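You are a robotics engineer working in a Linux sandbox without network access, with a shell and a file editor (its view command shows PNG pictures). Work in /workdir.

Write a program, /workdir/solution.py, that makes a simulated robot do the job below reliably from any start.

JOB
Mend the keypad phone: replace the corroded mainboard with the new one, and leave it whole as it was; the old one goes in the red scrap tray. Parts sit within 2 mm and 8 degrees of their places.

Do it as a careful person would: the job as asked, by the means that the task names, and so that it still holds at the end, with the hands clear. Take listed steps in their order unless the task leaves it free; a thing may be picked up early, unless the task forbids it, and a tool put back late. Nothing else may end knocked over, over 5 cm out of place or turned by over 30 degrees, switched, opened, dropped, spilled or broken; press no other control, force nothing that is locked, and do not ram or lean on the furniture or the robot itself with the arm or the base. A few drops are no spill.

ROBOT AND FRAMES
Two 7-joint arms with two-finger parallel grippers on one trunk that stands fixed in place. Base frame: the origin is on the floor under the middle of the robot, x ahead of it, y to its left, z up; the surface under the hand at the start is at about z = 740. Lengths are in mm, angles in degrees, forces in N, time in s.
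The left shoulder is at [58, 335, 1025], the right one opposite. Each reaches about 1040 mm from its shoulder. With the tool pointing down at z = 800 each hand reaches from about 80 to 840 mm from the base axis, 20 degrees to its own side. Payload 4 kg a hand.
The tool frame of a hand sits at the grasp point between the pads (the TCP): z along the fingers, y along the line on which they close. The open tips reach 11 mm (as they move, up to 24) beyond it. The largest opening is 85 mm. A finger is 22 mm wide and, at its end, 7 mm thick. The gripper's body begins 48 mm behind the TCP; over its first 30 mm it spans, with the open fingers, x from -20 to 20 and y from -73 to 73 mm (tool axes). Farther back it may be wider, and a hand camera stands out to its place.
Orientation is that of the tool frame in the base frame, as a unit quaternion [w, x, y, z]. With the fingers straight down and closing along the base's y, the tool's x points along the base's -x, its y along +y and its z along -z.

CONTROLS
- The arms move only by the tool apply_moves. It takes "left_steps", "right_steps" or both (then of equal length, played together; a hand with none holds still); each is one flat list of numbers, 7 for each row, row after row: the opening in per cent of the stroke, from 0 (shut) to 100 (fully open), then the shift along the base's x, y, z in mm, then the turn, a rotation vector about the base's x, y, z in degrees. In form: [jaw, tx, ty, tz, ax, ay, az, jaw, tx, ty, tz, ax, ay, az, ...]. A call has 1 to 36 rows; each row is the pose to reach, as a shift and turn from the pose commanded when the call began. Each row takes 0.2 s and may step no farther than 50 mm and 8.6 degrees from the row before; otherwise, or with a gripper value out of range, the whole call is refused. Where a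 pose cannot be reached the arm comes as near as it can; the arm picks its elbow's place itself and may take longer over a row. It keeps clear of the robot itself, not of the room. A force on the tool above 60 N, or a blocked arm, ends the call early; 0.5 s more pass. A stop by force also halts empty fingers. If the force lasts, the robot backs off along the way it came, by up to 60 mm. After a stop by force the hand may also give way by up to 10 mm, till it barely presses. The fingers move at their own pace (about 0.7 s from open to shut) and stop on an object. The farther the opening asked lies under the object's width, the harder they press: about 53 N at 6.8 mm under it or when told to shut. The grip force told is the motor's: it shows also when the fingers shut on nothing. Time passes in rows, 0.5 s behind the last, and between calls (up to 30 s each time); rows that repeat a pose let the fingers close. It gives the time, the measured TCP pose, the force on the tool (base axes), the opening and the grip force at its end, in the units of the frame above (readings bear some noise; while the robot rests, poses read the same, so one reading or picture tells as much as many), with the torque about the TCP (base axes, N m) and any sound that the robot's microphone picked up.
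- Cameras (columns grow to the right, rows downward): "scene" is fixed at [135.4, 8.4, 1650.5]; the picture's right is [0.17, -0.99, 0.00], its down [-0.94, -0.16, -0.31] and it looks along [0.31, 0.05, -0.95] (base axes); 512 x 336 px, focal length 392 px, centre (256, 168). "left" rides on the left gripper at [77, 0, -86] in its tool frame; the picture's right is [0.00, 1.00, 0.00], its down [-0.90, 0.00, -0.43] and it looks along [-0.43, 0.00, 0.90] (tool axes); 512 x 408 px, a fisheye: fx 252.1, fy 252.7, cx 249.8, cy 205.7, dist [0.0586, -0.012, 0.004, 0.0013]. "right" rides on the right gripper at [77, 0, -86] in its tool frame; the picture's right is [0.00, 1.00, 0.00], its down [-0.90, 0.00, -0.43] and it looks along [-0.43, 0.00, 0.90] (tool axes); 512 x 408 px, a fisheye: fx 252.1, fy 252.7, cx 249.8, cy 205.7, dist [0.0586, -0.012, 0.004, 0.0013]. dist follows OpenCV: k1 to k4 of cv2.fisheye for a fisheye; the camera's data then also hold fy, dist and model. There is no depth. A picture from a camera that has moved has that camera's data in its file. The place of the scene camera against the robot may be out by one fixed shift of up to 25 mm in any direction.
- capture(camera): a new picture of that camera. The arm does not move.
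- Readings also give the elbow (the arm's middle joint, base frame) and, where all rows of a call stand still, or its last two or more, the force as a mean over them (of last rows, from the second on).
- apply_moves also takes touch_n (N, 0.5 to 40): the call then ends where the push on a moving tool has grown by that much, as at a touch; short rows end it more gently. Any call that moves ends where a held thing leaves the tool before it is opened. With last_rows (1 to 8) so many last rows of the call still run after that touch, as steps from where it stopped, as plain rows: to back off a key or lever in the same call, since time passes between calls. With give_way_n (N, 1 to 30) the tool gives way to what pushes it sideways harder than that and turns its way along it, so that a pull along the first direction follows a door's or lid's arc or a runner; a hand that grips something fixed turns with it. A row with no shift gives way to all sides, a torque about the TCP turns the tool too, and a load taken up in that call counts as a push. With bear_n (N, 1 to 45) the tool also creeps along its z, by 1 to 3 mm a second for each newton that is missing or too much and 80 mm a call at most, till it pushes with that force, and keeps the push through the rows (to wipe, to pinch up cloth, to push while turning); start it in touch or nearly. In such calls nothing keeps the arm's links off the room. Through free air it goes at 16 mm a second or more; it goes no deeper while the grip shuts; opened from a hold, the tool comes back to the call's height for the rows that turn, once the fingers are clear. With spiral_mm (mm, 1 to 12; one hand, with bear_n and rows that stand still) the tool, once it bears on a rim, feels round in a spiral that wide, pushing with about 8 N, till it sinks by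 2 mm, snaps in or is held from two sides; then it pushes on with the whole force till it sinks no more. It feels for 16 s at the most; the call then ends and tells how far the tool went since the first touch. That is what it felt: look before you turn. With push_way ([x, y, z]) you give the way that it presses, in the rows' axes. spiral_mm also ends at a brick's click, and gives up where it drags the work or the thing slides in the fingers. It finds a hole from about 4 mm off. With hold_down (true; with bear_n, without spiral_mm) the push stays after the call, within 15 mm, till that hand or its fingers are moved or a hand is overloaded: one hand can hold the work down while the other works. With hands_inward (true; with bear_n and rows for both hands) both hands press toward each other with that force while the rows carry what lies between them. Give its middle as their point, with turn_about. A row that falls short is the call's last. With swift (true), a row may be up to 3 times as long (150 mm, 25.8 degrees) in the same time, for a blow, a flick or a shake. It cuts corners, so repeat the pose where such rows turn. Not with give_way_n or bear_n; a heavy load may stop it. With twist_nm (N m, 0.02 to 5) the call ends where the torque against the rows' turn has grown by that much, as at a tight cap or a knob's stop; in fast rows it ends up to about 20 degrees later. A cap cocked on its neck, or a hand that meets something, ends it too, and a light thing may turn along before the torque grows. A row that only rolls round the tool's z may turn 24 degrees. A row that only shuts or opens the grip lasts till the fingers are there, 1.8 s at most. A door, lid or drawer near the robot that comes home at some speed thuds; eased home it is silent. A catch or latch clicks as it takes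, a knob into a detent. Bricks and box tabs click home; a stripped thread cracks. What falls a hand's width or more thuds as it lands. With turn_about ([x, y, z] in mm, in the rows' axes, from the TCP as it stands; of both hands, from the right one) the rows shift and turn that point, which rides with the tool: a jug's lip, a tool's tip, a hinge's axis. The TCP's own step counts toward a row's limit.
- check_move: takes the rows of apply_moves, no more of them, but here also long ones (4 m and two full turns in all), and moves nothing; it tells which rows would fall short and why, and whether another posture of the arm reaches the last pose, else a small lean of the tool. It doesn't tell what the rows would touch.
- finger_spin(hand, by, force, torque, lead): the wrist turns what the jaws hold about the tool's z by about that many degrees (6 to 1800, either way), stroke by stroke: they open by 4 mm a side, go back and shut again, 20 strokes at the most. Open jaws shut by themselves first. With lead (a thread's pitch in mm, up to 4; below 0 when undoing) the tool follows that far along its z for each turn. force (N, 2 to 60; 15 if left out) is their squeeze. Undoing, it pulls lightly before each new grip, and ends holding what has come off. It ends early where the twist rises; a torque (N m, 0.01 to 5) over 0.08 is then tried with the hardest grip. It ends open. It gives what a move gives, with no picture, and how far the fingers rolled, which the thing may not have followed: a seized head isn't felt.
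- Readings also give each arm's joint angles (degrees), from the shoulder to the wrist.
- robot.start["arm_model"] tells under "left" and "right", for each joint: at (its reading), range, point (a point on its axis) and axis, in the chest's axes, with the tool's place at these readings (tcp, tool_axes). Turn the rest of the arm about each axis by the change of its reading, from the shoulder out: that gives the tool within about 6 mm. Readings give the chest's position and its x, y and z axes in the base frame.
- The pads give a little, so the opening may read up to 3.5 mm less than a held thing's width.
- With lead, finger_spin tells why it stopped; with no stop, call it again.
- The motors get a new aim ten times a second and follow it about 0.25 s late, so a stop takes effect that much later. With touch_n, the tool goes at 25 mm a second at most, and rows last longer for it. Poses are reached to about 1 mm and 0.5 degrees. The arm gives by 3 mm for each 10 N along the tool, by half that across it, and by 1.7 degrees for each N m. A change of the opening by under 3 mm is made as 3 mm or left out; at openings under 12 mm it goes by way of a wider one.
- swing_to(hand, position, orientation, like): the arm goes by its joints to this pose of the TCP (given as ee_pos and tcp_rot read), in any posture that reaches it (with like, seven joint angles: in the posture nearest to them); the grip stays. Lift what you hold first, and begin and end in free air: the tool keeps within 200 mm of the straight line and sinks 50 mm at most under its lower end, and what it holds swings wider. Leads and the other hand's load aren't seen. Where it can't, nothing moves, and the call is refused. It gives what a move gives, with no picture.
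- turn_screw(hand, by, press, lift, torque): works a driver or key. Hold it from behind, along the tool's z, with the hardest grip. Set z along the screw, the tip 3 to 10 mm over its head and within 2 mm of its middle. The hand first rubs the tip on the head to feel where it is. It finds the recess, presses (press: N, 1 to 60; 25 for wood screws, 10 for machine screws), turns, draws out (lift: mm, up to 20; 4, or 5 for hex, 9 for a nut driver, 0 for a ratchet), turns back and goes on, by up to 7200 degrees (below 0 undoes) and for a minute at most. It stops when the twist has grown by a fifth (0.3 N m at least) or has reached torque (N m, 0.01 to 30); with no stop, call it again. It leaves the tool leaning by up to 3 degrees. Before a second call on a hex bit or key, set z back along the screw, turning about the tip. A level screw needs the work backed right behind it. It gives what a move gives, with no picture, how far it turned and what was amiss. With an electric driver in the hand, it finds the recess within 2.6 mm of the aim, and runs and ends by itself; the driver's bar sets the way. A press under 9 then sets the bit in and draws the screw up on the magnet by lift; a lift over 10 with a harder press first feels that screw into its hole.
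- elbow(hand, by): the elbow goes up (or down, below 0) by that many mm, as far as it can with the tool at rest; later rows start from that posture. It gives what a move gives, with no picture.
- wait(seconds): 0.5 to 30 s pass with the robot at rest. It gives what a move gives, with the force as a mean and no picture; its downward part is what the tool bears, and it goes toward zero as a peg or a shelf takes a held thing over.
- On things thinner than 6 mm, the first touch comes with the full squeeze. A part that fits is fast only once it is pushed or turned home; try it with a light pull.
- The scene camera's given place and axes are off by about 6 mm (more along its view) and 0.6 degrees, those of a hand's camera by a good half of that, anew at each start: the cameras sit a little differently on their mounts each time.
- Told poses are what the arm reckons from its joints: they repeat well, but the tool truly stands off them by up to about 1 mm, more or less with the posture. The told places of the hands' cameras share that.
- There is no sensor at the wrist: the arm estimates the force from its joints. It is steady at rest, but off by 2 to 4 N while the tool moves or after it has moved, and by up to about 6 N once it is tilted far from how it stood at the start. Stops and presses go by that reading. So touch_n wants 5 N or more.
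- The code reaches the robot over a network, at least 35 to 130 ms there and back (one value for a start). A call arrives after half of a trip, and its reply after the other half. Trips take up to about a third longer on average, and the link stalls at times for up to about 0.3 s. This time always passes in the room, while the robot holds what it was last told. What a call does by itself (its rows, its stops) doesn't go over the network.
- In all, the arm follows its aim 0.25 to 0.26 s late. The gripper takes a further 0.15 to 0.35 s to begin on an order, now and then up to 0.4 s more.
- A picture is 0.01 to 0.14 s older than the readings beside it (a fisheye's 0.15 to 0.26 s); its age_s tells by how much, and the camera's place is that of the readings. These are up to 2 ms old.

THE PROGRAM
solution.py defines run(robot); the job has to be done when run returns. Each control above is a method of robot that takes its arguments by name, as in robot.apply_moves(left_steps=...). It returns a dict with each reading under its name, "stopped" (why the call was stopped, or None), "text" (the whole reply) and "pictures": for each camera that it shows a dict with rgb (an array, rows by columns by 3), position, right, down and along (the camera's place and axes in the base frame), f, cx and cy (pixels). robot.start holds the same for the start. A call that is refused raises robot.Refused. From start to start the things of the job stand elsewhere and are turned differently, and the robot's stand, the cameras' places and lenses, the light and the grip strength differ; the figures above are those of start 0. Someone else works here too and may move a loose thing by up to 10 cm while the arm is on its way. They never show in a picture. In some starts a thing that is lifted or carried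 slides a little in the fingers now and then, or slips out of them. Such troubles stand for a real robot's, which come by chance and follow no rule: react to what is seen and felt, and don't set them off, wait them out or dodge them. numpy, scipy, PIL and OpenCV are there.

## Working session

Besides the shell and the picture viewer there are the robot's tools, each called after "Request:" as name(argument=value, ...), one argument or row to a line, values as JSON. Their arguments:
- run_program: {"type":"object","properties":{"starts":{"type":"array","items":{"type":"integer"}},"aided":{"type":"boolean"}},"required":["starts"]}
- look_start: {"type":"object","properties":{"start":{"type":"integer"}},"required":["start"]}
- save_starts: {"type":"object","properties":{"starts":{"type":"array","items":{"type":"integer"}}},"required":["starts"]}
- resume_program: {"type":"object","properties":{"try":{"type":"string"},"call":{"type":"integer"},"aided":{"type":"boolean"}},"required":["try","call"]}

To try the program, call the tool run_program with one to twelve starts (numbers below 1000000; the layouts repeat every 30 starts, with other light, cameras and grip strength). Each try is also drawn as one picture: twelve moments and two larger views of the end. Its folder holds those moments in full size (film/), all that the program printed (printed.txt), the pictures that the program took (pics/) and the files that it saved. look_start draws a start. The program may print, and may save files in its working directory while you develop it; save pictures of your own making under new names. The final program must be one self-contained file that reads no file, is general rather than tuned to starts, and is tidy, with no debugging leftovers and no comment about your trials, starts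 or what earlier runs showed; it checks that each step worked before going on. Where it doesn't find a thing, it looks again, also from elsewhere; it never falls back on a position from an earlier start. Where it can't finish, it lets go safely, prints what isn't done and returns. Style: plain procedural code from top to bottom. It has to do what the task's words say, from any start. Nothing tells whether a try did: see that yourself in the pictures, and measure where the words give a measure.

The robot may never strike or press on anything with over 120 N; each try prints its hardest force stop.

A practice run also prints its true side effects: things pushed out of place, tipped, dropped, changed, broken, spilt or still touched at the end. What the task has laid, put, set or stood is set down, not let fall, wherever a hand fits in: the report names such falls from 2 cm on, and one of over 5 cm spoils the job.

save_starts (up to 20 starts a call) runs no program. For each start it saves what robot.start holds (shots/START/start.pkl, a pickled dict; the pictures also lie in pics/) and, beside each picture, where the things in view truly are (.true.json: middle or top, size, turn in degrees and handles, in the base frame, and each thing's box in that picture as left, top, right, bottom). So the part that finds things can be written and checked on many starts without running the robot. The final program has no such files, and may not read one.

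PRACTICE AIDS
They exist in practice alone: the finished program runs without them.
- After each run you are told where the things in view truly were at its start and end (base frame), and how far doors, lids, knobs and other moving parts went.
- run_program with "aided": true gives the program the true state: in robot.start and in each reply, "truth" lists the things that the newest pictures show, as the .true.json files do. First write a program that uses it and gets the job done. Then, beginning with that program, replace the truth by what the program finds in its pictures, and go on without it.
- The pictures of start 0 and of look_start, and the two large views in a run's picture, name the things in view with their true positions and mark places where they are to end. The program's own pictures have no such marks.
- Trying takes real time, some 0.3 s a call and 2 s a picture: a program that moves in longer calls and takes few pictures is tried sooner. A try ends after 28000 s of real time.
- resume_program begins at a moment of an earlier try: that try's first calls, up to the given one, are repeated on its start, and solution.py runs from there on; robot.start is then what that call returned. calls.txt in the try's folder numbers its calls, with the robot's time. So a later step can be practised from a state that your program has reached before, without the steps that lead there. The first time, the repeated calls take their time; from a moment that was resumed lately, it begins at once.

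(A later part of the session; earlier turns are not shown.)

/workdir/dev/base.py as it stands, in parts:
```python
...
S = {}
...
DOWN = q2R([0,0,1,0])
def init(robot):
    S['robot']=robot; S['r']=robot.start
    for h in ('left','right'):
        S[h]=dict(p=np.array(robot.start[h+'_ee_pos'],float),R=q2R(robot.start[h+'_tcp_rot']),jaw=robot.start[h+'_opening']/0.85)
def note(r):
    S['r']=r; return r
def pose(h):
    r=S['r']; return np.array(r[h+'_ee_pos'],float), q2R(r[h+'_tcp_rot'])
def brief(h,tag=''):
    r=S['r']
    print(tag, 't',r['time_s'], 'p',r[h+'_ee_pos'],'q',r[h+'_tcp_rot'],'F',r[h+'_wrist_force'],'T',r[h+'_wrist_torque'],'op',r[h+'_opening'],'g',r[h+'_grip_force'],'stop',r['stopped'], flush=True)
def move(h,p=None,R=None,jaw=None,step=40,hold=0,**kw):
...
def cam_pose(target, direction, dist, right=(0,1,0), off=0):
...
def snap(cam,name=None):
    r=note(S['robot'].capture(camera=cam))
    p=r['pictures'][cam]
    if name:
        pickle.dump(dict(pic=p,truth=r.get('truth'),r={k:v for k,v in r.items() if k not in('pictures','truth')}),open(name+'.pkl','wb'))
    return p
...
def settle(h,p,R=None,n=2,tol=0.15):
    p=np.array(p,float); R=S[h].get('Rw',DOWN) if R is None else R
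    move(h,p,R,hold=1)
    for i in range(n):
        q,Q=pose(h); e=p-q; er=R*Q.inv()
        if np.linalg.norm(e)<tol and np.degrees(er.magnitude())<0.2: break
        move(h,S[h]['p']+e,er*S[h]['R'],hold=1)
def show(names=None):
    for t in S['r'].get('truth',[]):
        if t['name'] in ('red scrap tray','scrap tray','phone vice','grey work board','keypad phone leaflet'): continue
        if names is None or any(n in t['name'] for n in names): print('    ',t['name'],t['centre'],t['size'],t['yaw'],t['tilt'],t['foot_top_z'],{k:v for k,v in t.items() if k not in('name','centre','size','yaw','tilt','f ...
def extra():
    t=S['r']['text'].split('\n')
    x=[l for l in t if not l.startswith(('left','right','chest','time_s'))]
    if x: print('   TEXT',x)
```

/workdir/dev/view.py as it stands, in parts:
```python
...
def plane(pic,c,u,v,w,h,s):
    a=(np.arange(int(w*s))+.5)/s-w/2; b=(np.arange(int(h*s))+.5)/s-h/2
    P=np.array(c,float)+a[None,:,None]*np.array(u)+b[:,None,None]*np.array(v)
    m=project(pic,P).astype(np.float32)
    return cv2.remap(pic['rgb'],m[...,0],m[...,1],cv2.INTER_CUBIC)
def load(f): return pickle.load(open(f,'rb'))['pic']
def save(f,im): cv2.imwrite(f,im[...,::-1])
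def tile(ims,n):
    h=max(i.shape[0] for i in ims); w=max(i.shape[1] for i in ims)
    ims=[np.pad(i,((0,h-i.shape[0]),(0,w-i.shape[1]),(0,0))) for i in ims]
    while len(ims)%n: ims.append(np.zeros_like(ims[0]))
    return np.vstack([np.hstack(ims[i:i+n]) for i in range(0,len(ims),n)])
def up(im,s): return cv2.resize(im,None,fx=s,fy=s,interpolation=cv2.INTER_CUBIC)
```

View /workdir/pics/a.png

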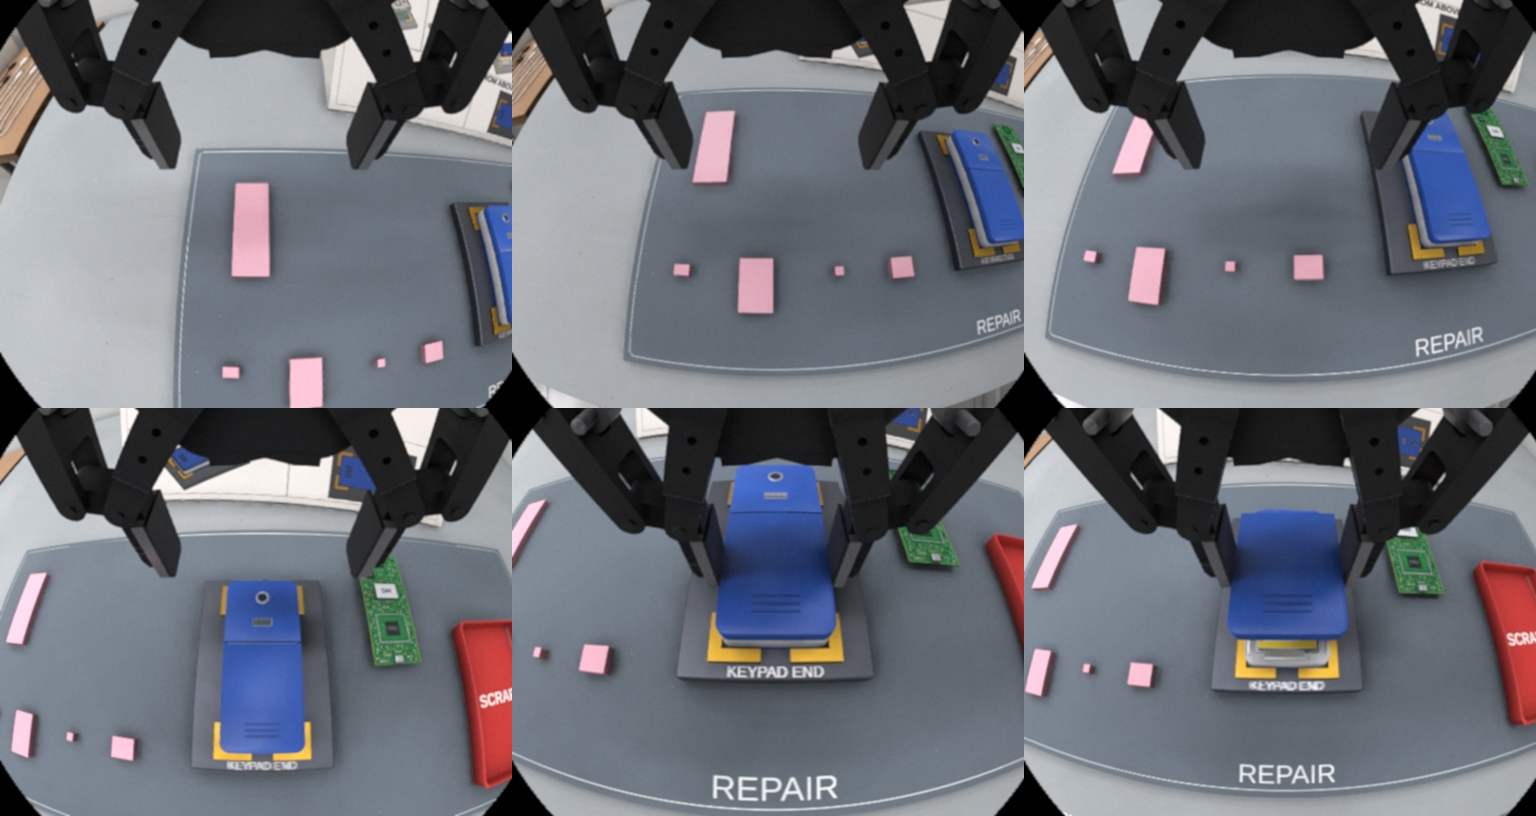

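```bash
cd /workdir; cat >> dev/view.py <<'EOF'
def top(pic,c,w,h,s,grid=0):
    # x up, y to the left
    im=plane(pic,c,(0,-1,0),(-1,0,0),w,h,s)
    if grid:
        im=im.copy()
        for y in np.arange(np.ceil((c[1]-w/2)/grid)*grid,c[1]+w/2,grid):
            u=int(round((c[1]+w/2-y)*s-.5)); cv2.line(im,(u,0),(u,8),(255,255,0),1); cv2.putText(im,f'{y:.0f}',(u-10,20),0,0.35,(255,255,0))
            for x in np.arange(np.ceil((c[0]-h/2)/grid)*grid,c[0]+h/2,grid):
                v=int(round((c[0]+h/2-x)*s-.5)); cv2.circle(im,(u,v),1,(255,0,0),-1)
        for x in np.arange(np.ceil((c[0]-h/2)/grid)*grid,c[0]+h/2,grid):
            v=int(round((c[0]+h/2-x)*s-.5)); cv2.putText(im,f'{x:.0f}',(2,v+4),0,0.35,(255,255,0))
    return im
EOF
python3 -c "
import sys; sys.path.insert(0,'dev')
from view import *
d='runs/004_start0/'
for n in ('pads0','pads1','pads2','top0'):
    p=load(d+n+'.pkl'); c=(430,260,754); s=4;w=440;h=320
    im=top(p,c,w,h,s).astype(int)
    m=((im[...,0]>170)&(im[...,0]-im[...,1]>20)&(im[...,2]>im[...,1])&(im[...,1]>110)).astype(np.uint8)
    k,l,st,ce=cv2.connectedComponentsWithStats(m)
    print(n)
    for i in range(1,k):
        if st[i,4]>200: 
            x0,y0,ww,hh=st[i,:4]; print('  x',c[0]+h/2-(y0+hh/2)/s-430,'y',c[1]+w/2-(x0+ww/2)/s-115,'size',hh/s,ww/s)
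save('pics/a.png',top(load(d+'pads1.pkl'),(430,260,754),440,320,3,20))
"
```

```text
pads0
  x 51.25 y 273.125 size 89.5 32.25
  x -82.625 y 229.0 size 42.25 26.5
  x -72.625 y 110.125 size 17.25 20.75
  x -72.5 y 288.125 size 9.5 13.25
  x -72.625 y 164.375 size 7.25 7.75
pads1
  x 48.875 y 271.0 size 89.25 32.0
  x -84.25 y 227.25 size 41.0 25.5
  x -74.375 y 108.75 size 16.25 19.5
  x -74.125 y 286.25 size 8.75 12.5
  x -74.375 y 163.0 size 6.25 6.5
pads2
  x 40.375 y 270.25 size 72.25 32.5
  x -83.625 y 226.5 size 41.75 26.0
  x -74.125 y 108.375 size 16.75 19.75
  x -74.0 y 285.375 size 9.5 13.75
  x -74.0 y 162.625 size 7.0 6.75
top0
  x 51.125 y 269.125 size 90.25 33.75
  x -81.875 y 225.375 size 42.75 27.25
  x -72.375 y 107.25 size 17.75 20.5
  x -72.125 y 161.375 size 7.75 7.75
```

View /workdir/pics/a.png

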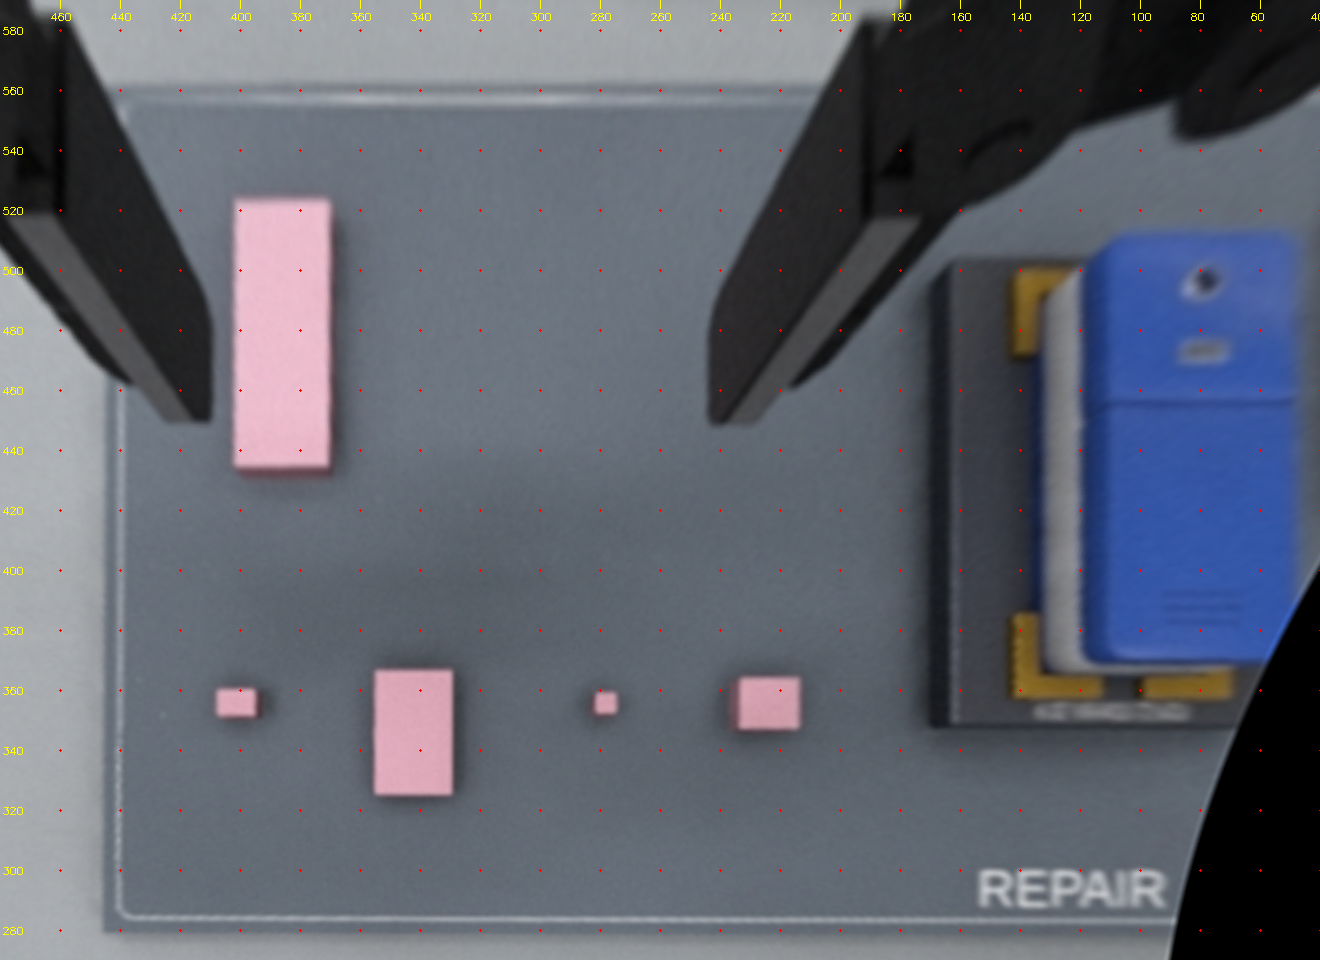

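```bash
cd /workdir; cat >> dev/base.py <<'EOF'
def tip(w): return 10.3+np.sqrt(57.15**2-(37.5-(85-w)/2)**2)-43.1
def thing(name):
    for t in S['r'].get('truth',[]):
        if name in t['name']: return t
def survey(h,tag,V=(430,115)):
    move(h,[V[0]+35,V[1],850],DOWN,jaw=100,hold=2); snap(h,tag+'_a'); show()
    p,R=cam_pose([V[0],V[1],770],(0,0.6,-1),150,off=12)
    move(h,p,R,hold=2); snap(h,tag+'_b')
    p,R=cam_pose([V[0],V[1],770],(0,0,-1),150,off=8)
    move(h,p,R,hold=2); snap(h,tag+'_c')
    move(h,[V[0]+35,V[1],850],DOWN)
def take(h,x,y,w,ztip,tag,clear=8,squeeze=6,up=8):
    move(h,[x,y,830],DOWN,jaw=(w+clear)/.85,hold=1)
    z=ztip+tip(w)
    move(h,[x,y,z+8],hold=1)
    settle(h,[x,y,z]); brief(h,tag+' at'); 
    move(h,jaw=max(0,w-squeeze)/.85,hold=5); brief(h,'grip'); extra(); snap(h,tag+'_grip')
    for i in range(up):
        move(h,S[h]['p']+[0,0,1.5],hold=1); print('   up',pose(h)[0],S['r'][h+'_wrist_force'],S['r'][h+'_opening']); extra()
    move(h,[x,y,840],hold=1); snap(h,tag+'_held'); show()
    return z
def put(h,x,y,z,w,tag):
    move(h,[x,y,840]); move(h,[x,y,z+4],hold=1)
    move(h,[x,y,z-4],step=1,touch_n=5); brief(h,tag+' put, expected %.1f'%z)
    move(h,jaw=(w+8)/.85,hold=3); 
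    move(h,[x,y,840],hold=1); snap(h,tag+'_put'); show()
EOF
cat > dev/e3.py <<'EOF'
def run(robot):
    init(robot)
    h='left'
    move('right',[350,-380,1050])
    move(h,[450,115,900],DOWN,hold=1)
    z=take(h,405,115,54,774.7,'door'); put(h,480,310,z-27,54,'door')
    survey(h,'s1')
    z=take(h,467,115,54,774.7,'cap'); put(h,480,230,z-27,54,'cap')
    survey(h,'s2')
    z=take(h,404,115,36,775.6,'bat'); put(h,350,345,z-19,36,'bat')
    survey(h,'s3')
EOF
cat dev/base.py dev/e3.py > solution.py
```

```text
(no output)
```

Request:
run_program(
  starts=[0],
  aided=true,
)

```text
start 0: the program ran to its end; ended at 96 s after 90 calls; force stops 0; side effects: none; picture: runs/005_start0/film.png
truly, at the start (base frame, mm): new mainboard middle [485.0, 0.0, 756.0], turned -90.0 degrees; front shell middle [430.0, 115.0, 763.0], turned -90.0 degrees; mid frame middle [430.0, 115.0, 769.0], turned -90.0 degrees; battery cover middle [405.0, 115.0, 777.0], turned -90.0 degrees; camera cover middle [467.0, 115.0, 777.0], turned -90.0 degrees; red scrap tray top [385.0, -120.0, 750.0], turned -90.0 degrees; scrap tray middle [385.0, -120.0, 755.0], turned -90.0 degrees; phone vice middle [430.0, 115.0, 754.0], turned -90.0 degrees; grey work board middle [430.0, 115.0, 747.0], turned -90.0 degrees; keypad phone leaflet middle [722.0, 77.0, 873.0], turned -95.0 degrees
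truly, at the end (base frame, mm): new mainboard middle [485.0, 0.0, 756.0], turned -90.0 degrees; small camera middle [477.0, 115.0, 771.0], turned -90.0 degrees; slim battery middle [350.0, 345.0, 757.0], turned -90.0 degrees; ringer middle [457.0, 115.0, 776.0], turned -90.0 degrees; front shell middle [430.0, 115.0, 763.0], turned -90.0 degrees; mid frame middle [430.0, 115.0, 769.0], turned -90.0 degrees; battery cover middle [480.0, 310.0, 750.0], turned -90.0 degrees; camera cover middle [480.0, 230.0, 750.0], turned -90.0 degrees; red scrap tray top [385.0, -120.0, 750.0], turned -90.0 degrees; phone vice middle [430.0, 115.0, 754.0], turned -90.0 degrees; grey work board middle [430.0, 115.0, 747.0], turned -90.0 degrees; keypad phone leaflet middle [722.0, 77.0, 873.0], turned -95.0 degrees; scrap tray middle [385.0, -120.0, 755.0], turned -90.0 degrees
, -1.5, 1.3] 36.0
   up [403.8 114.6 801.5] [1.3, -1.9, 0.8] 36.0
   up [404.3 114.4 802.4] [1.1, -1.9, 0.5] 36.0
   up [404.  114.4 804.2] [1.3, -1.7, 0.0] 36.0
   up [403.5 114.5 805.5] [1.2, -1.8, -0.8] 36.0
   up [404.  114.6 807.6] [0.7, -1.6, -0.7] 36.0
   up [403.9 114.6 808.5] [0.4, -1.9, -1.0] 36.0
   up [404.1 114.4 810.2] [-0.5, -1.6, -1.3] 36.0
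     new mainboard [485.0, 0.0, 756.0] [46.0, 112.0, 5.0] -90.0 0 [754.0, 759.0] {}
     slim battery [404.0, 115.0, 817.0] [36.0, 56.0, 6.0] -90.0 0 [814.0, 820.0] {}
     front shell [430.0, 115.0, 763.0] [54.0, 124.0, 10.0] -90.0 0 [758.0, 768.0] {}
     mid frame [430.0, 115.0, 769.0] [54.0, 124.0, 12.0] -90.0 0 [763.0, 775.0] {}
     battery cover [480.0, 310.0, 750.0] [54.0, 74.0, 8.0] -90.0 0 [746.0, 754.0] {}
     camera cover [480.0, 230.0, 750.0] [54.0, 50.0, 8.0] -90.0 0 [746.0, 754.0] {}
bat put, expected 779.5 t 85.3 p [349.2, 344.5, 779.4] q [0.0, 0.0, 1.0, -0.001] F [2.1, -1.3, 1.5] T [0.24, 0.33, 0.15] op 36.0 g 30.8 stop stopped in row 8 (left hand): the force on the tool changed by as much as was asked; the commanded pose now lies on the row's line, as far along as the tool got
     new mainboard [485.0, 0.0, 756.0] [46.0, 112.0, 5.0] -90.0 0 [754.0, 759.0] {}
     small camera [477.0, 115.0, 771.0] [10.0, 10.0, 8.0] -90.0 0 [767.0, 775.0] {}
     slim battery [350.0, 345.0, 757.0] [36.0, 56.0, 6.0] -90.0 0 [754.0, 760.0] {}
     ringer [457.0, 115.0, 776.0] [18.0, 13.0, 6.0] -90.0 0 [773.0, 778.0] {}
     front shell [430.0, 115.0, 763.0] [54.0, 124.0, 10.0] -90.0 0 [758.0, 768.0] {}
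     mid frame [430.0, 115.0, 769.0] [54.0, 124.0, 12.0] -90.0 0 [763.0, 775.0] {}
     battery cover [480.0, 310.0, 750.0] [54.0, 74.0, 8.0] -90.0 0 [746.0, 754.0] {}
     camera cover [480.0, 230.0, 750.0] [54.0, 50.0, 8.0] -90.0 0 [746.0, 754.0] {}
     new mainboard [485.0, 0.0, 756.0] [46.0, 112.0, 5.0] -90.0 0 [754.0, 759.0] {}
     small camera [477.0, 115.0, 771.0] [10.0, 10.0, 8.0] -90.0 0 [767.0, 775.0] {}
     slim battery [350.0, 345.0, 757.0] [36.0, 56.0, 6.0] -90.0 0 [754.0, 760.0] {}
     ringer [457.0, 115.0, 776.0] [18.0, 13.0, 6.0] -90.0 0 [773.0, 778.0] {}
     front shell [430.0, 115.0, 763.0] [54.0, 124.0, 10.0] -90.0 0 [758.0, 768.0] {}
     mid frame [430.0, 115.0, 769.0] [54.0, 124.0, 12.0] -90.0 0 [763.0, 775.0] {}
     battery cover [480.0, 310.0, 750.0] [54.0, 74.0, 8.0] -90.0 0 [746.0, 754.0] {}
     camera cover [480.0, 230.0, 750.0] [54.0, 50.0, 8.0] -90.0 0 [746.0, 754.0] {}
```

```bash
cd /workdir; grep -v '^     ' runs/005_start0/printed.txt | cut -c1-130 | head -36; tail -1 runs/005_start0/calls.txt; python3 -c "
import sys; sys.path.insert(0,'dev')
from view import *
d='runs/005_start0/'
save('pics/a.png',tile([up(load(d+f'{n}.pkl')['rgb'][::-1,::-1][90:400,150:370],2.5) for n in ('s2_c','s3_c','s3_b')],3))
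"
```

```text
door at t 8.1 p [405.0, 114.9, 794.6] q [-0.001, 0.0, 1.0, 0.001] F [1.6, -0.7, 3.3] T [0.1, 0.26, 0.14] op 62.3 g 0.1 stop None
grip t 10.2 p [405.0, 115.1, 794.8] q [0.0, 0.0, 1.0, 0.001] F [1.6, -0.2, 3.0] T [0.04, 0.26, 0.14] op 53.9 g 31.2 stop None
   up [405.1 115.1 794.9] [2.0, -0.6, 0.1] 53.9
   up [405.1 115.1 794.9] [2.5, -1.2, -6.1] 53.9
   up [405.  115.3 795. ] [2.2, -1.1, -9.5] 53.9
   up [405.2 114.6 801.2] [1.8, -0.7, 1.7] 53.9
   TEXT ['heard: pop']
   up [405.  114.6 801.9] [1.7, -0.6, 1.2] 53.9
   up [405.  114.5 803.9] [1.0, 0.2, 1.7] 53.9
   up [405.  114.5 804.9] [1.4, 0.0, 1.8] 53.9
   up [404.8 114.3 806.1] [1.2, -0.2, 1.4] 53.9
door put, expected 767.6 t 23.5 p [480.7, 310.0, 768.1] q [-0.001, 0.0, 1.0, 0.001] F [1.8, -0.8, 3.4] T [0.2, 0.24, 0.2] op 53.9 
cap at t 38.8 p [466.7, 115.2, 794.6] q [0.0, 0.0, 1.0, 0.0] F [0.9, 0.1, 1.8] T [-0.05, 0.11, 0.16] op 61.9 g 0.1 stop None
grip t 40.9 p [466.9, 115.1, 794.9] q [0.0, 0.0, 1.0, 0.002] F [0.5, 2.3, 1.1] T [0.06, 0.23, 0.05] op 53.9 g 31.0 stop None
   up [466.9 115.1 795. ] [1.2, 0.4, -2.0] 53.9
   up [466.9 115.1 795. ] [0.9, 2.2, -4.9] 53.9
   up [466.8 115.1 795.3] [1.5, -0.1, -10.5] 53.9
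   up [467.2 113.8 800.5] [-0.3, -1.7, 1.5] 53.9
   TEXT ['heard: pop']
   up [467.3 114.7 801.7] [-0.3, -2.2, 0.7] 53.9
   up [467.2 114.7 803.6] [0.5, -2.2, 1.1] 53.9
   up [467.2 114.6 804.7] [0.0, -2.3, 1.4] 53.9
   up [467.1 114.8 807.2] [0.7, -2.2, 1.2] 53.9
cap put, expected 767.6 t 54.0 p [479.7, 230.1, 767.9] q [0.0, 0.001, 1.0, 0.001] F [-0.7, -0.2, 2.6] T [0.08, -0.03, 0.07] op 53.
bat at t 69.0 p [403.9, 114.3, 798.4] q [0.0, 0.002, 1.0, 0.002] F [0.0, -2.3, 2.1] T [0.38, 0.07, 0.11] op 44.4 g 0.0 stop None
grip t 71.3 p [403.9, 114.8, 798.5] q [0.001, 0.002, 1.0, -0.001] F [0.4, -0.1, 2.5] T [0.45, 0.19, 0.07] op 36.0 g 31.1 stop None
   up [403.9 114.8 799.5] [1.0, -1.5, 1.3] 36.0
   up [403.8 114.6 801.5] [1.3, -1.9, 0.8] 36.0
   up [404.3 114.4 802.4] [1.1, -1.9, 0.5] 36.0
   up [404.  114.4 804.2] [1.3, -1.7, 0.0] 36.0
   up [403.5 114.5 805.5] [1.2, -1.8, -0.8] 36.0
   up [404.  114.6 807.6] [0.7, -1.6, -0.7] 36.0
   up [403.9 114.6 808.5] [0.4, -1.9, -1.0] 36.0
   up [404.1 114.4 810.2] [-0.5, -1.6, -1.3] 36.0
bat put, expected 779.5 t 85.3 p [349.2, 344.5, 779.4] q [0.0, 0.0, 1.0, -0.001] F [2.1, -1.3, 1.5] T [0.24, 0.33, 0.15] op 36.0 g
90 95.6 s apply_moves
```

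View /workdir/pics/a.png

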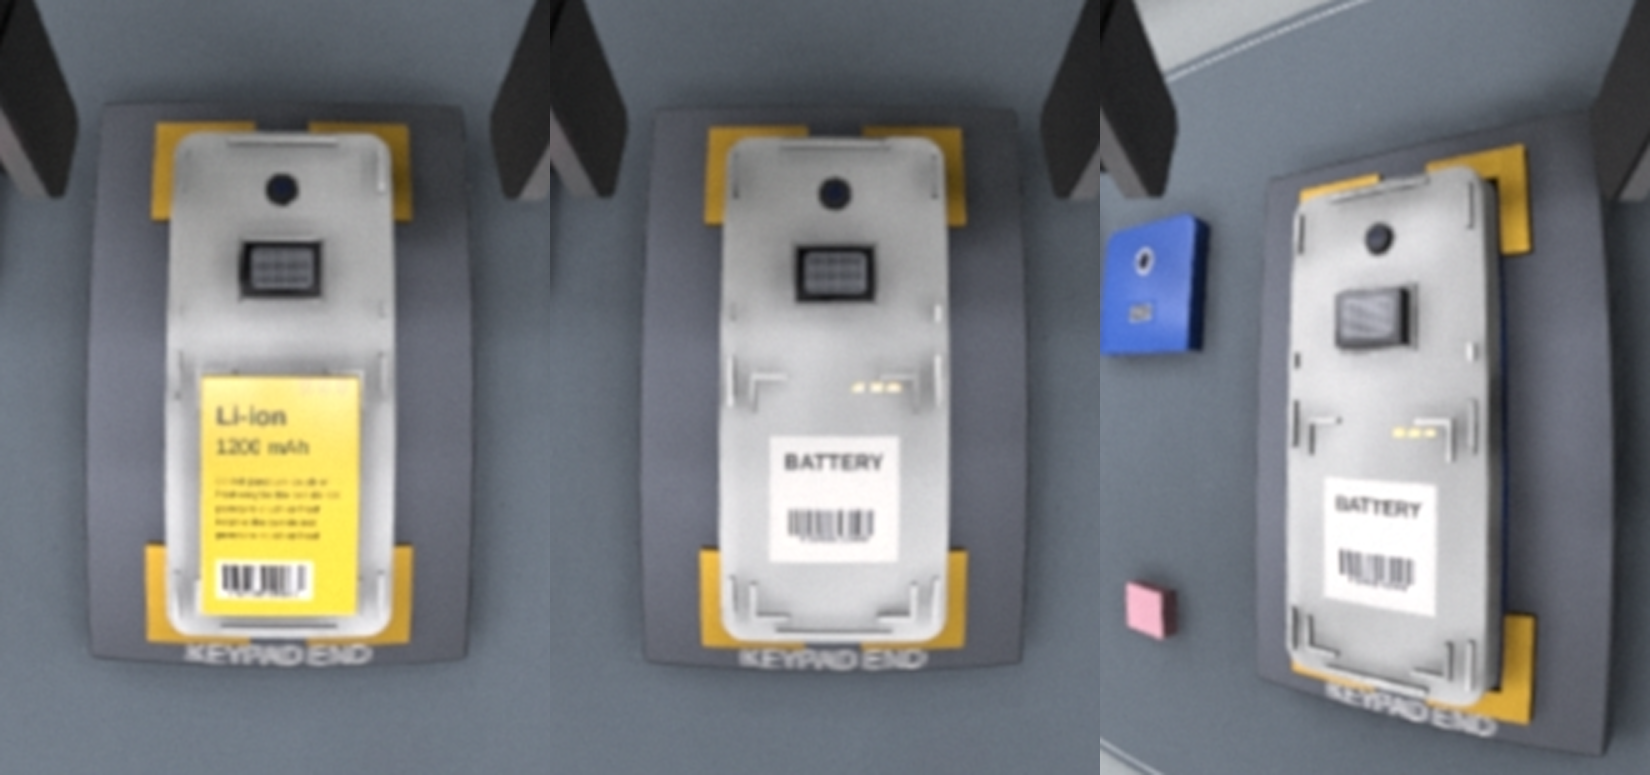

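```bash
cd /workdir; sed -i "s/def show(names=None):/def show(names=None):\n    if S.get('quiet'): return/" dev/base.py
sed -i "s/'stop',r\['stopped'\]/'stop',(r['stopped'] or '')[:18]/; s/print('   up',pose(h)\[0\],S\['r'\]\[h+'_wrist_force'\],S\['r'\]\[h+'_opening'\]); extra()/print('up',pose(h)[0][2],S['r'][h+'_wrist_force'][2],end=' | '); extra()/" dev/base.py
cat > dev/e4.py <<'EOF'
def run(robot):
    init(robot); S['quiet']=1
    h='left'
    z=take(h,457,115,18,775.2,'ringer',up=4); put(h,360,405,z-19,18,'ringer')
    survey(h,'s4')
    z=take(h,430,115,54,766,'frame'); put(h,485,390,z-17,54,'frame')
    survey(h,'s5')
    S['quiet']=0; snap(h); show()
EOF
cat dev/base.py dev/e4.py > solution.py
```

```text
(no output)
```

Request:
resume_program(
  try="005_start0",
  call=90,
  aided=true,
)

```text
start 0: the program ran to its end; ended at 158 s after 57 calls; force stops 0; side effects: kp vice was pushed out of place; picture: runs/006_start0/film.png
truly, at the start (base frame, mm): new mainboard middle [485.0, 0.0, 756.0], turned -90.0 degrees; front shell middle [430.0, 115.0, 763.0], turned -90.0 degrees; mid frame middle [430.0, 115.0, 769.0], turned -90.0 degrees; battery cover middle [405.0, 115.0, 777.0], turned -90.0 degrees; camera cover middle [467.0, 115.0, 777.0], turned -90.0 degrees; red scrap tray top [385.0, -120.0, 750.0], turned -90.0 degrees; scrap tray middle [385.0, -120.0, 755.0], turned -90.0 degrees; phone vice middle [430.0, 115.0, 754.0], turned -90.0 degrees; grey work board middle [430.0, 115.0, 747.0], turned -90.0 degrees; keypad phone leaflet middle [722.0, 77.0, 873.0], turned -95.0 degrees
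truly, at the end (base frame, mm): new mainboard middle [485.0, 0.0, 755.0], turned -90.0 degrees; small camera middle [532.0, 390.0, 778.0], turned -90.0 degrees; slim battery middle [350.0, 345.0, 756.0], turned -90.0 degrees; ringer middle [360.0, 405.0, 756.0], turned -90.0 degrees; front shell middle [485.0, 390.0, 770.0], turned -90.0 degrees; mid frame middle [485.0, 390.0, 776.0], turned -90.0 degrees; battery cover middle [480.0, 310.0, 750.0], turned -90.0 degrees; camera cover middle [480.0, 230.0, 750.0], turned -90.0 degrees; red scrap tray top [385.0, -120.0, 750.0], turned -90.0 degrees; grey work board middle [430.0, 115.0, 746.0], turned -90.0 degrees; keypad phone leaflet middle [722.0, 77.0, 873.0], turned -95.0 degrees; scrap tray middle [385.0, -120.0, 755.0], turned -90.0 degrees; phone vice middle [485.0, 390.0, 761.0], turned -90.0 degrees
ringer at t 100.8 p [457.7, 115.4, 798.4] q [0.0, -0.001, 1.0, 0.001] F [1.7, -1.6, 1.5] T [0.31, 0.28, 0.08] op 26.2 g 0.0 stop 
grip t 103.0 p [457.4, 115.3, 798.7] q [-0.004, -0.001, 1.0, 0.0] F [2.0, -0.6, 1.5] T [0.15, 0.26, 0.09] op 17.8 g 30.4 stop 
up 799.8 1.0 | up 802.1 -0.2 | up 802.9 0.3 | up 805.0 0.1 | ringer put, expected 780.4 t 113.5 p [359.3, 404.9, 779.0] q [-0.003, -0.001, 1.0, -0.001] F [-0.6, -1.5, 4.3] T [0.2, -0.04, 0.02] op 17.8 g 30.7 stop stopped in row 8 (
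frame at t 128.9 p [430.7, 114.5, 785.5] q [0.004, 0.001, 1.0, -0.004] F [-0.8, -0.6, 0.8] T [0.15, -0.13, 0.09] op 62.3 g 0.1 stop 
grip t 131.1 p [430.6, 115.1, 785.5] q [0.004, 0.001, 1.0, -0.002] F [2.1, 0.7, 1.0] T [0.16, -0.02, 0.13] op 53.9 g 31.3 stop 
up 785.5 -1.7 | up 785.5 -7.6 | up 785.6 -11.2 | up 786.6 -14.3 | up 788.0 -14.9 | up 789.7 -14.9 | up 791.5 -15.3 | up 792.7 -15.2 | frame put, expected 768.9 t 145.8 p [487.0, 390.2, 789.4] q [0.007, 0.001, 1.0, 0.002] F [-1.9, -0.3, -8.5] T [0.22, -0.24, -0.05] op 53.9 g 30.1 stop stopped in row 6 (
     new mainboard [485.0, 0.0, 755.0] [46.0, 112.0, 5.0] -90.0 0 [753.0, 758.0] {}
     small camera [532.0, 390.0, 778.0] [10.0, 10.0, 8.0] -90.0 0 [774.0, 782.0] {}
     slim battery [350.0, 345.0, 756.0] [36.0, 56.0, 6.0] -90.0 0 [753.0, 759.0] {}
     ringer [360.0, 405.0, 756.0] [18.0, 13.0, 6.0] -90.0 0 [753.0, 759.0] {}
     front shell [485.0, 390.0, 770.0] [54.0, 124.0, 10.0] -90.0 0 [765.0, 775.0] {}
     mid frame [485.0, 390.0, 776.0] [54.0, 124.0, 12.0] -90.0 0 [770.0, 782.0] {}
     battery cover [480.0, 310.0, 750.0] [54.0, 74.0, 8.0] -90.0 0 [746.0, 754.0] {}
     camera cover [480.0, 230.0, 750.0] [54.0, 50.0, 8.0] -90.0 0 [746.0, 754.0] {}
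```

```bash
cd /workdir; grep -n . runs/006_start0/calls.txt | sed -n '105,125p' | cut -d: -f2 | tr '\n' ';'; python3 -c "
import sys; sys.path.insert(0,'dev')
from view import *
d='runs/006_start0/'
a=[up(load(d+f'{n}.pkl')['rgb'][::-1,::-1][60:330,130:400],2.5) for n in ('frame_grip','s4_b')]
a.append(up(load('runs/004_start0/pads1.pkl')['rgb'][::-1,::-1][120:285,380:512],4))
save('pics/a.png',tile(a,3))
"
```

```text
105 111.2 s apply_moves;106 113.5 s apply_moves;107 115.2 s apply_moves;108 116.4 s apply_moves;109 116.4 s capture;110 119.0 s apply_moves;111 119.0 s capture;112 121.0 s apply_moves;113 121.0 s capture;114 122.8 s apply_moves;115 122.8 s capture;116 124.0 s apply_moves;117 125.2 s apply_moves;118 126.1 s apply_moves;119 127.0 s apply_moves;120 128.0 s apply_moves;121 128.9 s apply_moves;122 131.1 s apply_moves;123 131.1 s capture;124 132.1 s apply_moves;125 133.0 s apply_moves;
```

View /workdir/pics/a.png

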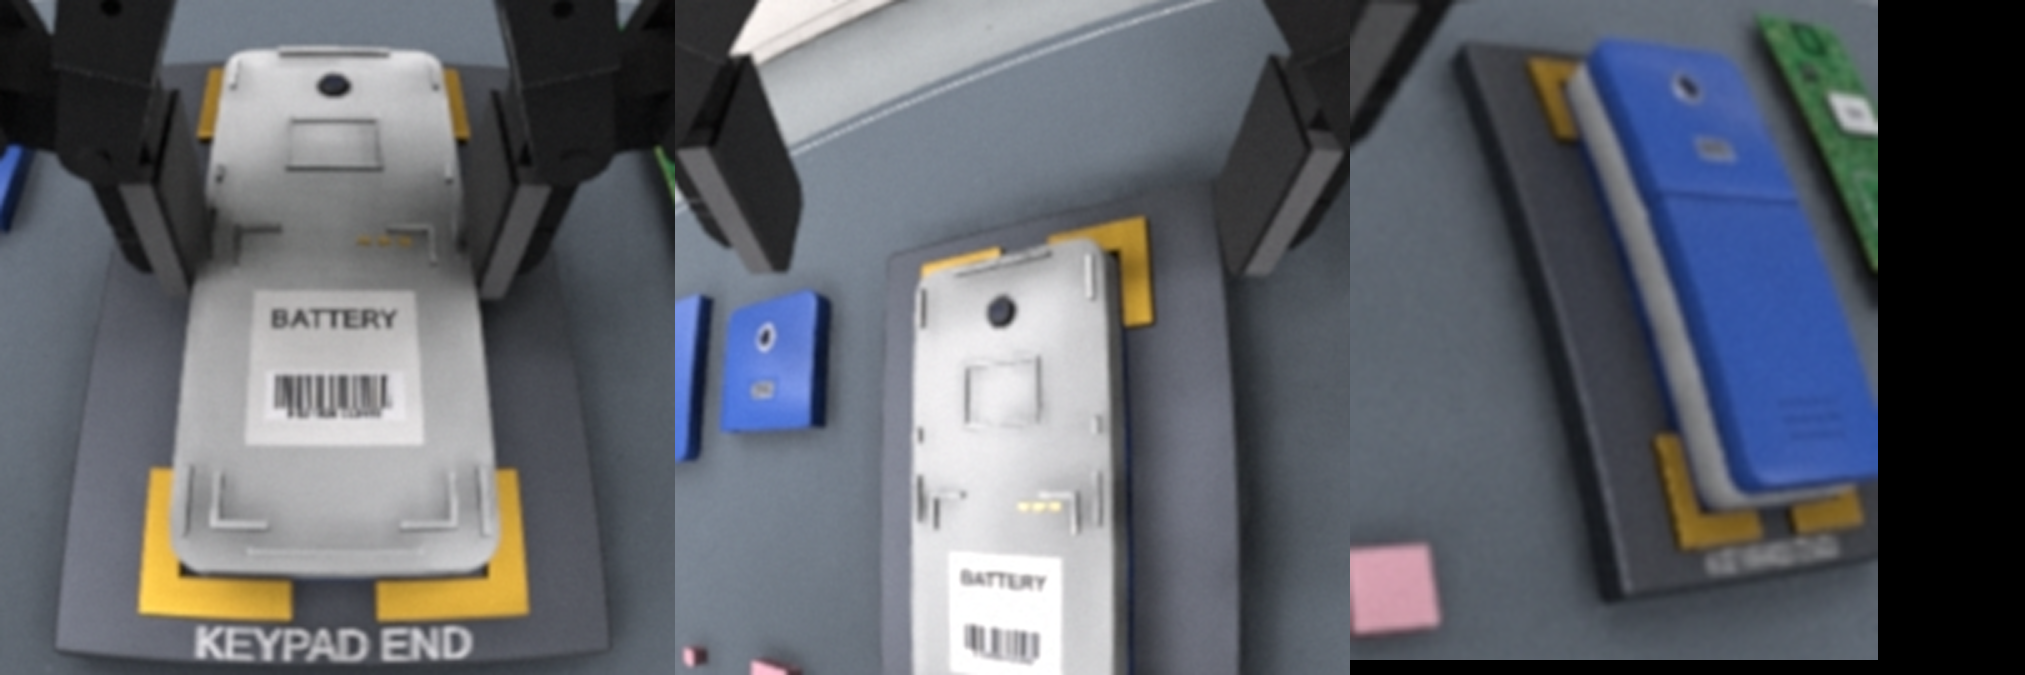

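```bash
cd /workdir; cat >> dev/base.py <<'EOF'
def holder_pose(x,y,z,tilt=55):
    t=np.radians(tilt)
    zt=np.array([0,np.sin(t),-np.cos(t)]); xt=np.array([0,np.cos(t),np.sin(t)])
    R=Rot.from_matrix(np.stack([xt,np.cross(zt,xt),zt],1))
    return np.array([x,y,z])-R.apply([-11,0,24.2]),R
EOF
cat > dev/e5.py <<'EOF'
def run(robot):
    init(robot); S['quiet']=1
    h='left'
    z=769.5+tip(54)
    move(h,[430,115,830],DOWN,jaw=62/.85,hold=1)
    settle(h,[430,115,z]); move(h,jaw=45/.85,hold=5); brief(h,'grip')
    for i in range(8):
        move(h,S[h]['p']+[0,0,1.0],hold=1); print('up',pose(h)[0][2],S['r'][h+'_wrist_force'][2],end=' | '); extra()
    move(h,S[h]['p']-[0,0,8],step=2,hold=1)
    p,R=holder_pose(430+30,115-44,758)
    move('right',p+[0,-120,100],R,jaw=0,hold=1); brief('right'); print(S['r']['right_joint angles'])
    move('right',p+[0,-40,15],hold=1); brief('right'); extra()
    move('right',p+[0,0,5],step=10,hold=1); brief('right'); extra(); print(p)
    snap('right','hr'); snap('left','hl'); snap('scene','hs')
    r=note(robot.apply_moves(right_steps=[0,0,0,0,0,0,0]*6,bear_n=25,push_way=[0,0,-1],hold_down=True)); brief('right'); extra()
    for i in range(16):
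        move(h,S[h]['p']+[0,0,1.0],hold=1); print('up',pose(h)[0][2],S['r'][h+'_wrist_force'][2],S['r']['right_wrist_force'][2],S['r']['right_ee_pos'][2],end=' | '); extra()
    S['quiet']=0; snap(h,'after'); show(['frame','shell'])
EOF
cat dev/base.py dev/e5.py > solution.py
```

```text
(no output)
```

Request:
resume_program(
  try="006_start0",
  call=116,
  aided=true,
)

```text
start 0: the program ran to its end; ended at 164 s after 38 calls; force stops 0; side effects: none; picture: runs/007_start0/film.png
truly, at the start (base frame, mm): new mainboard middle [485.0, 0.0, 756.0], turned -90.0 degrees; front shell middle [430.0, 115.0, 763.0], turned -90.0 degrees; mid frame middle [430.0, 115.0, 769.0], turned -90.0 degrees; battery cover middle [405.0, 115.0, 777.0], turned -90.0 degrees; camera cover middle [467.0, 115.0, 777.0], turned -90.0 degrees; red scrap tray top [385.0, -120.0, 750.0], turned -90.0 degrees; scrap tray middle [385.0, -120.0, 755.0], turned -90.0 degrees; phone vice middle [430.0, 115.0, 754.0], turned -90.0 degrees; grey work board middle [430.0, 115.0, 747.0], turned -90.0 degrees; keypad phone leaflet middle [722.0, 77.0, 873.0], turned -95.0 degrees
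truly, at the end (base frame, mm): new mainboard middle [485.0, 0.0, 756.0], turned -90.0 degrees; small camera middle [477.0, 115.0, 771.0], turned -90.0 degrees; slim battery middle [350.0, 344.0, 757.0], turned -90.0 degrees; ringer middle [360.0, 405.0, 757.0], turned -90.0 degrees; front shell middle [430.0, 115.0, 763.0], turned -90.0 degrees; mid frame middle [430.0, 115.0, 769.0], turned -90.0 degrees; battery cover middle [480.0, 310.0, 750.0], turned -90.0 degrees; camera cover middle [480.0, 230.0, 750.0], turned -90.0 degrees; red scrap tray top [385.0, -120.0, 750.0], turned -90.0 degrees; phone vice middle [430.0, 115.0, 754.0], turned -90.0 degrees; grey work board middle [430.0, 115.0, 747.0], turned -90.0 degrees; scrap tray middle [385.0, -120.0, 755.0], turned -90.0 degrees; keypad phone leaflet middle [722.0, 77.0, 873.0], turned -95.0 degrees
TEXT ['hardest press of base, trunk or arm so far: 57 N', 'stops so far: 1']
 t 146.7 p [460.3, 56.7, 785.8] q [-0.121, 0.24, 0.956, 0.119] F [2.4, -3.7, 0.8] T [0.46, 0.31, 0.02] op 0.0 g 29.0 stop 
   TEXT ['hardest press of base, trunk or arm so far: 57 N', 'stops so far: 1']
[460.          57.48586133 780.89122225]
 t 148.5 p [460.6, 56.8, 782.5] q [-0.119, 0.24, 0.956, 0.121] F [0.3, -1.5, 1.8] T [-0.2, 0.27, 0.01] op 0.0 g 29.3 stop stopped in row 5 (
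   TEXT ['hardest press of base, trunk or arm so far: 57 N', 'stops so far: 1', 'stopped in row 5 (left hand): the held thing left the tool; the commanded pose is now the measured one']
up 796.5 2.4 3.4 782.5 |    TEXT ['hardest press of base, trunk or arm so far: 57 N', 'stops so far: 1']
up 797.5 1.8 3.3 782.5 |    TEXT ['hardest press of base, trunk or arm so far: 57 N', 'stops so far: 1']
up 798.6 1.9 3.4 782.5 |    TEXT ['hardest press of base, trunk or arm so far: 57 N', 'stops so far: 1']
up 799.7 0.5 3.2 782.5 |    TEXT ['hardest press of base, trunk or arm so far: 57 N', 'stops so far: 1']
up 800.8 0.9 3.5 782.5 |    TEXT ['hardest press of base, trunk or arm so far: 57 N', 'stops so far: 1']
up 802.0 1.1 3.1 782.5 |    TEXT ['hardest press of base, trunk or arm so far: 57 N', 'stops so far: 1']
up 802.9 0.6 3.2 782.5 |    TEXT ['hardest press of base, trunk or arm so far: 57 N', 'stops so far: 1']
up 804.0 0.4 2.8 782.5 |    TEXT ['hardest press of base, trunk or arm so far: 57 N', 'stops so far: 1']
up 805.2 0.0 3.1 782.5 |    TEXT ['hardest press of base, trunk or arm so far: 57 N', 'stops so far: 1']
up 806.2 0.6 3.3 782.5 |    TEXT ['hardest press of base, trunk or arm so far: 57 N', 'stops so far: 1']
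up 807.1 0.1 3.0 782.5 |    TEXT ['hardest press of base, trunk or arm so far: 57 N', 'stops so far: 1']
up 807.1 0.3 3.1 782.5 |    TEXT ['hardest press of base, trunk or arm so far: 57 N', 'stops so far: 1']
up 807.9 -2.1 3.1 782.6 |    TEXT ['hardest press of base, trunk or arm so far: 57 N', 'stops so far: 1']
up 809.0 -3.5 2.5 782.9 |    TEXT ['hardest press of base, trunk or arm so far: 57 N', 'stops so far: 1']
up 809.6 -4.3 3.0 783.3 |    TEXT ['hardest press of base, trunk or arm so far: 57 N', 'stops so far: 1']
up 810.2 -5.0 3.4 783.9 |    TEXT ['hardest press of base, trunk or arm so far: 57 N', 'stops so far: 1']
     front shell [430.0, 115.0, 763.0] [54.0, 124.0, 10.0] -90.0 0 [758.0, 768.0] {}
     mid frame [430.0, 115.0, 769.0] [54.0, 124.0, 12.0] -90.0 0 [763.0, 775.0] {}
```

```bash
cd /workdir; head -12 runs/007_start0/printed.txt | cut -c1-420; python3 -c "
import sys; sys.path.insert(0,'dev')
from view import *
d='runs/007_start0/'
save('pics/a.png',tile([load(d+f'{n}.pkl')['rgb'] for n in ('hr','hl','hs')],3))
"
```

```text
grip t 130.5 p [430.2, 115.2, 790.9] q [0.002, 0.001, 1.0, -0.001] F [-0.1, 2.6, 2.7] T [0.19, -0.14, -0.04] op 53.9 g 50.3 stop 
up 791.0 0.1 | up 791.0 -2.0 | up 791.0 -4.2 | up 791.0 -6.5 | up 791.0 -8.8 | up 790.8 -10.4 | up 791.0 -14.8 | up 793.0 -15.5 |  t 142.3 p [387.9, -270.8, 995.8] q [-0.118, 0.241, 0.957, 0.114] F [0.9, -0.8, 0.4] T [-0.13, 0.28, 0.02] op 0.0 g 29.2 stop stopped in row 6 (
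[-47.9, 25.5, -61.7, 101.8, 4.7, 72.1, 137.4]
 t 145.0 p [460.5, 17.9, 795.6] q [-0.118, 0.241, 0.957, 0.114] F [0.7, -1.0, -0.4] T [-0.11, 0.07, 0.04] op 0.0 g 29.6 stop 
   TEXT ['hardest press of base, trunk or arm so far: 57 N', 'stops so far: 1']
 t 146.7 p [460.3, 56.7, 785.8] q [-0.121, 0.24, 0.956, 0.119] F [2.4, -3.7, 0.8] T [0.46, 0.31, 0.02] op 0.0 g 29.0 stop 
   TEXT ['hardest press of base, trunk or arm so far: 57 N', 'stops so far: 1']
[460.          57.48586133 780.89122225]
 t 148.5 p [460.6, 56.8, 782.5] q [-0.119, 0.24, 0.956, 0.121] F [0.3, -1.5, 1.8] T [-0.2, 0.27, 0.01] op 0.0 g 29.3 stop stopped in row 5 (
   TEXT ['hardest press of base, trunk or arm so far: 57 N', 'stops so far: 1', 'stopped in row 5 (left hand): the held thing left the tool; the commanded pose is now the measured one']
up 796.5 2.4 3.4 782.5 |    TEXT ['hardest press of base, trunk or arm so far: 57 N', 'stops so far: 1']
up 797.5 1.8 3.3 782.5 |    TEXT ['hardest press of base, trunk or arm so far: 57 N', 'stops so far: 1']
```

View /workdir/pics/a.png

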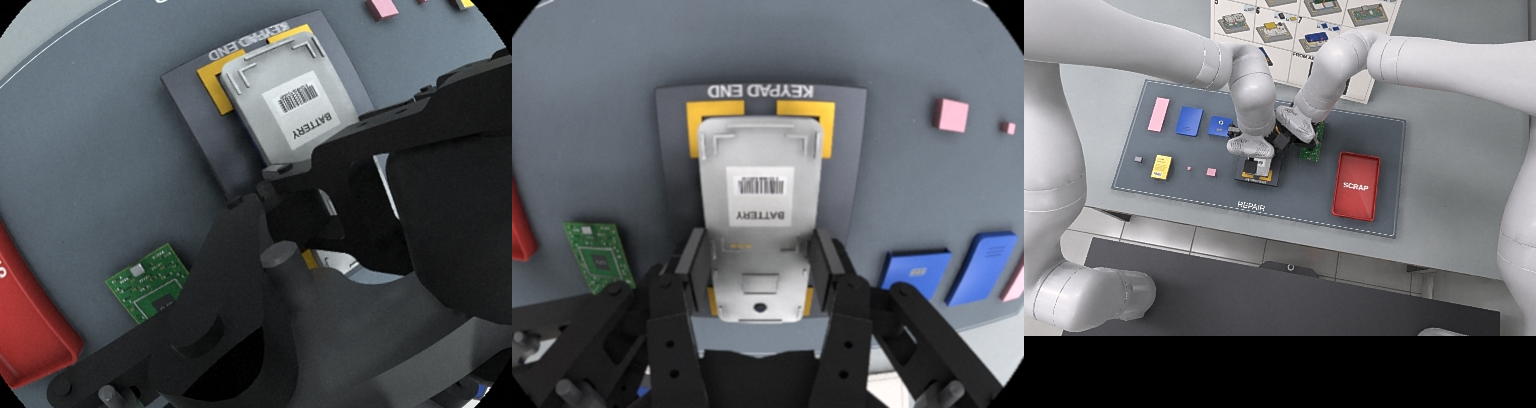

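```bash
cd /workdir; sed -i "s/x=\[l for l in t if not l.startswith(('left','right','chest','time_s'))\]/x=[l[:260] for l in t if not l.startswith(('left','right','chest','time_s','hardest','stops so'))]/" dev/base.py
cat > dev/e6.py <<'EOF'
def run(robot):
    init(robot); S['quiet']=1
    print(robot.start['right_joint angles'],robot.start['right_elbow'],robot.start['right_ee_pos'])
    p,R=holder_pose(430+30,115-44,758)
    d=p+[0,-120,100]-S['right']['p']; rv=(R*S['right']['R'].inv()).as_rotvec(degrees=True)
    r=robot.check_move(right_steps=[0]+list(d)+list(rv)); print(r['text'], list(r.keys()))
    r=move('right',p+[0,-120,100],R,jaw=0,hold=1); print([l for l in r['text'].split('\n') if not l.startswith('left')])
    snap('scene','hs')
EOF
cat dev/base.py dev/e6.py > solution.py; ls runs/007_start0/film
```

```text
00_94s.png
01_100s.png
02_106s.png
03_114s.png
04_121s.png
05_128s.png
06_135s.png
07_145s.png
08_147s.png
09_155s.png
10_164s.png
11_164s.png
```

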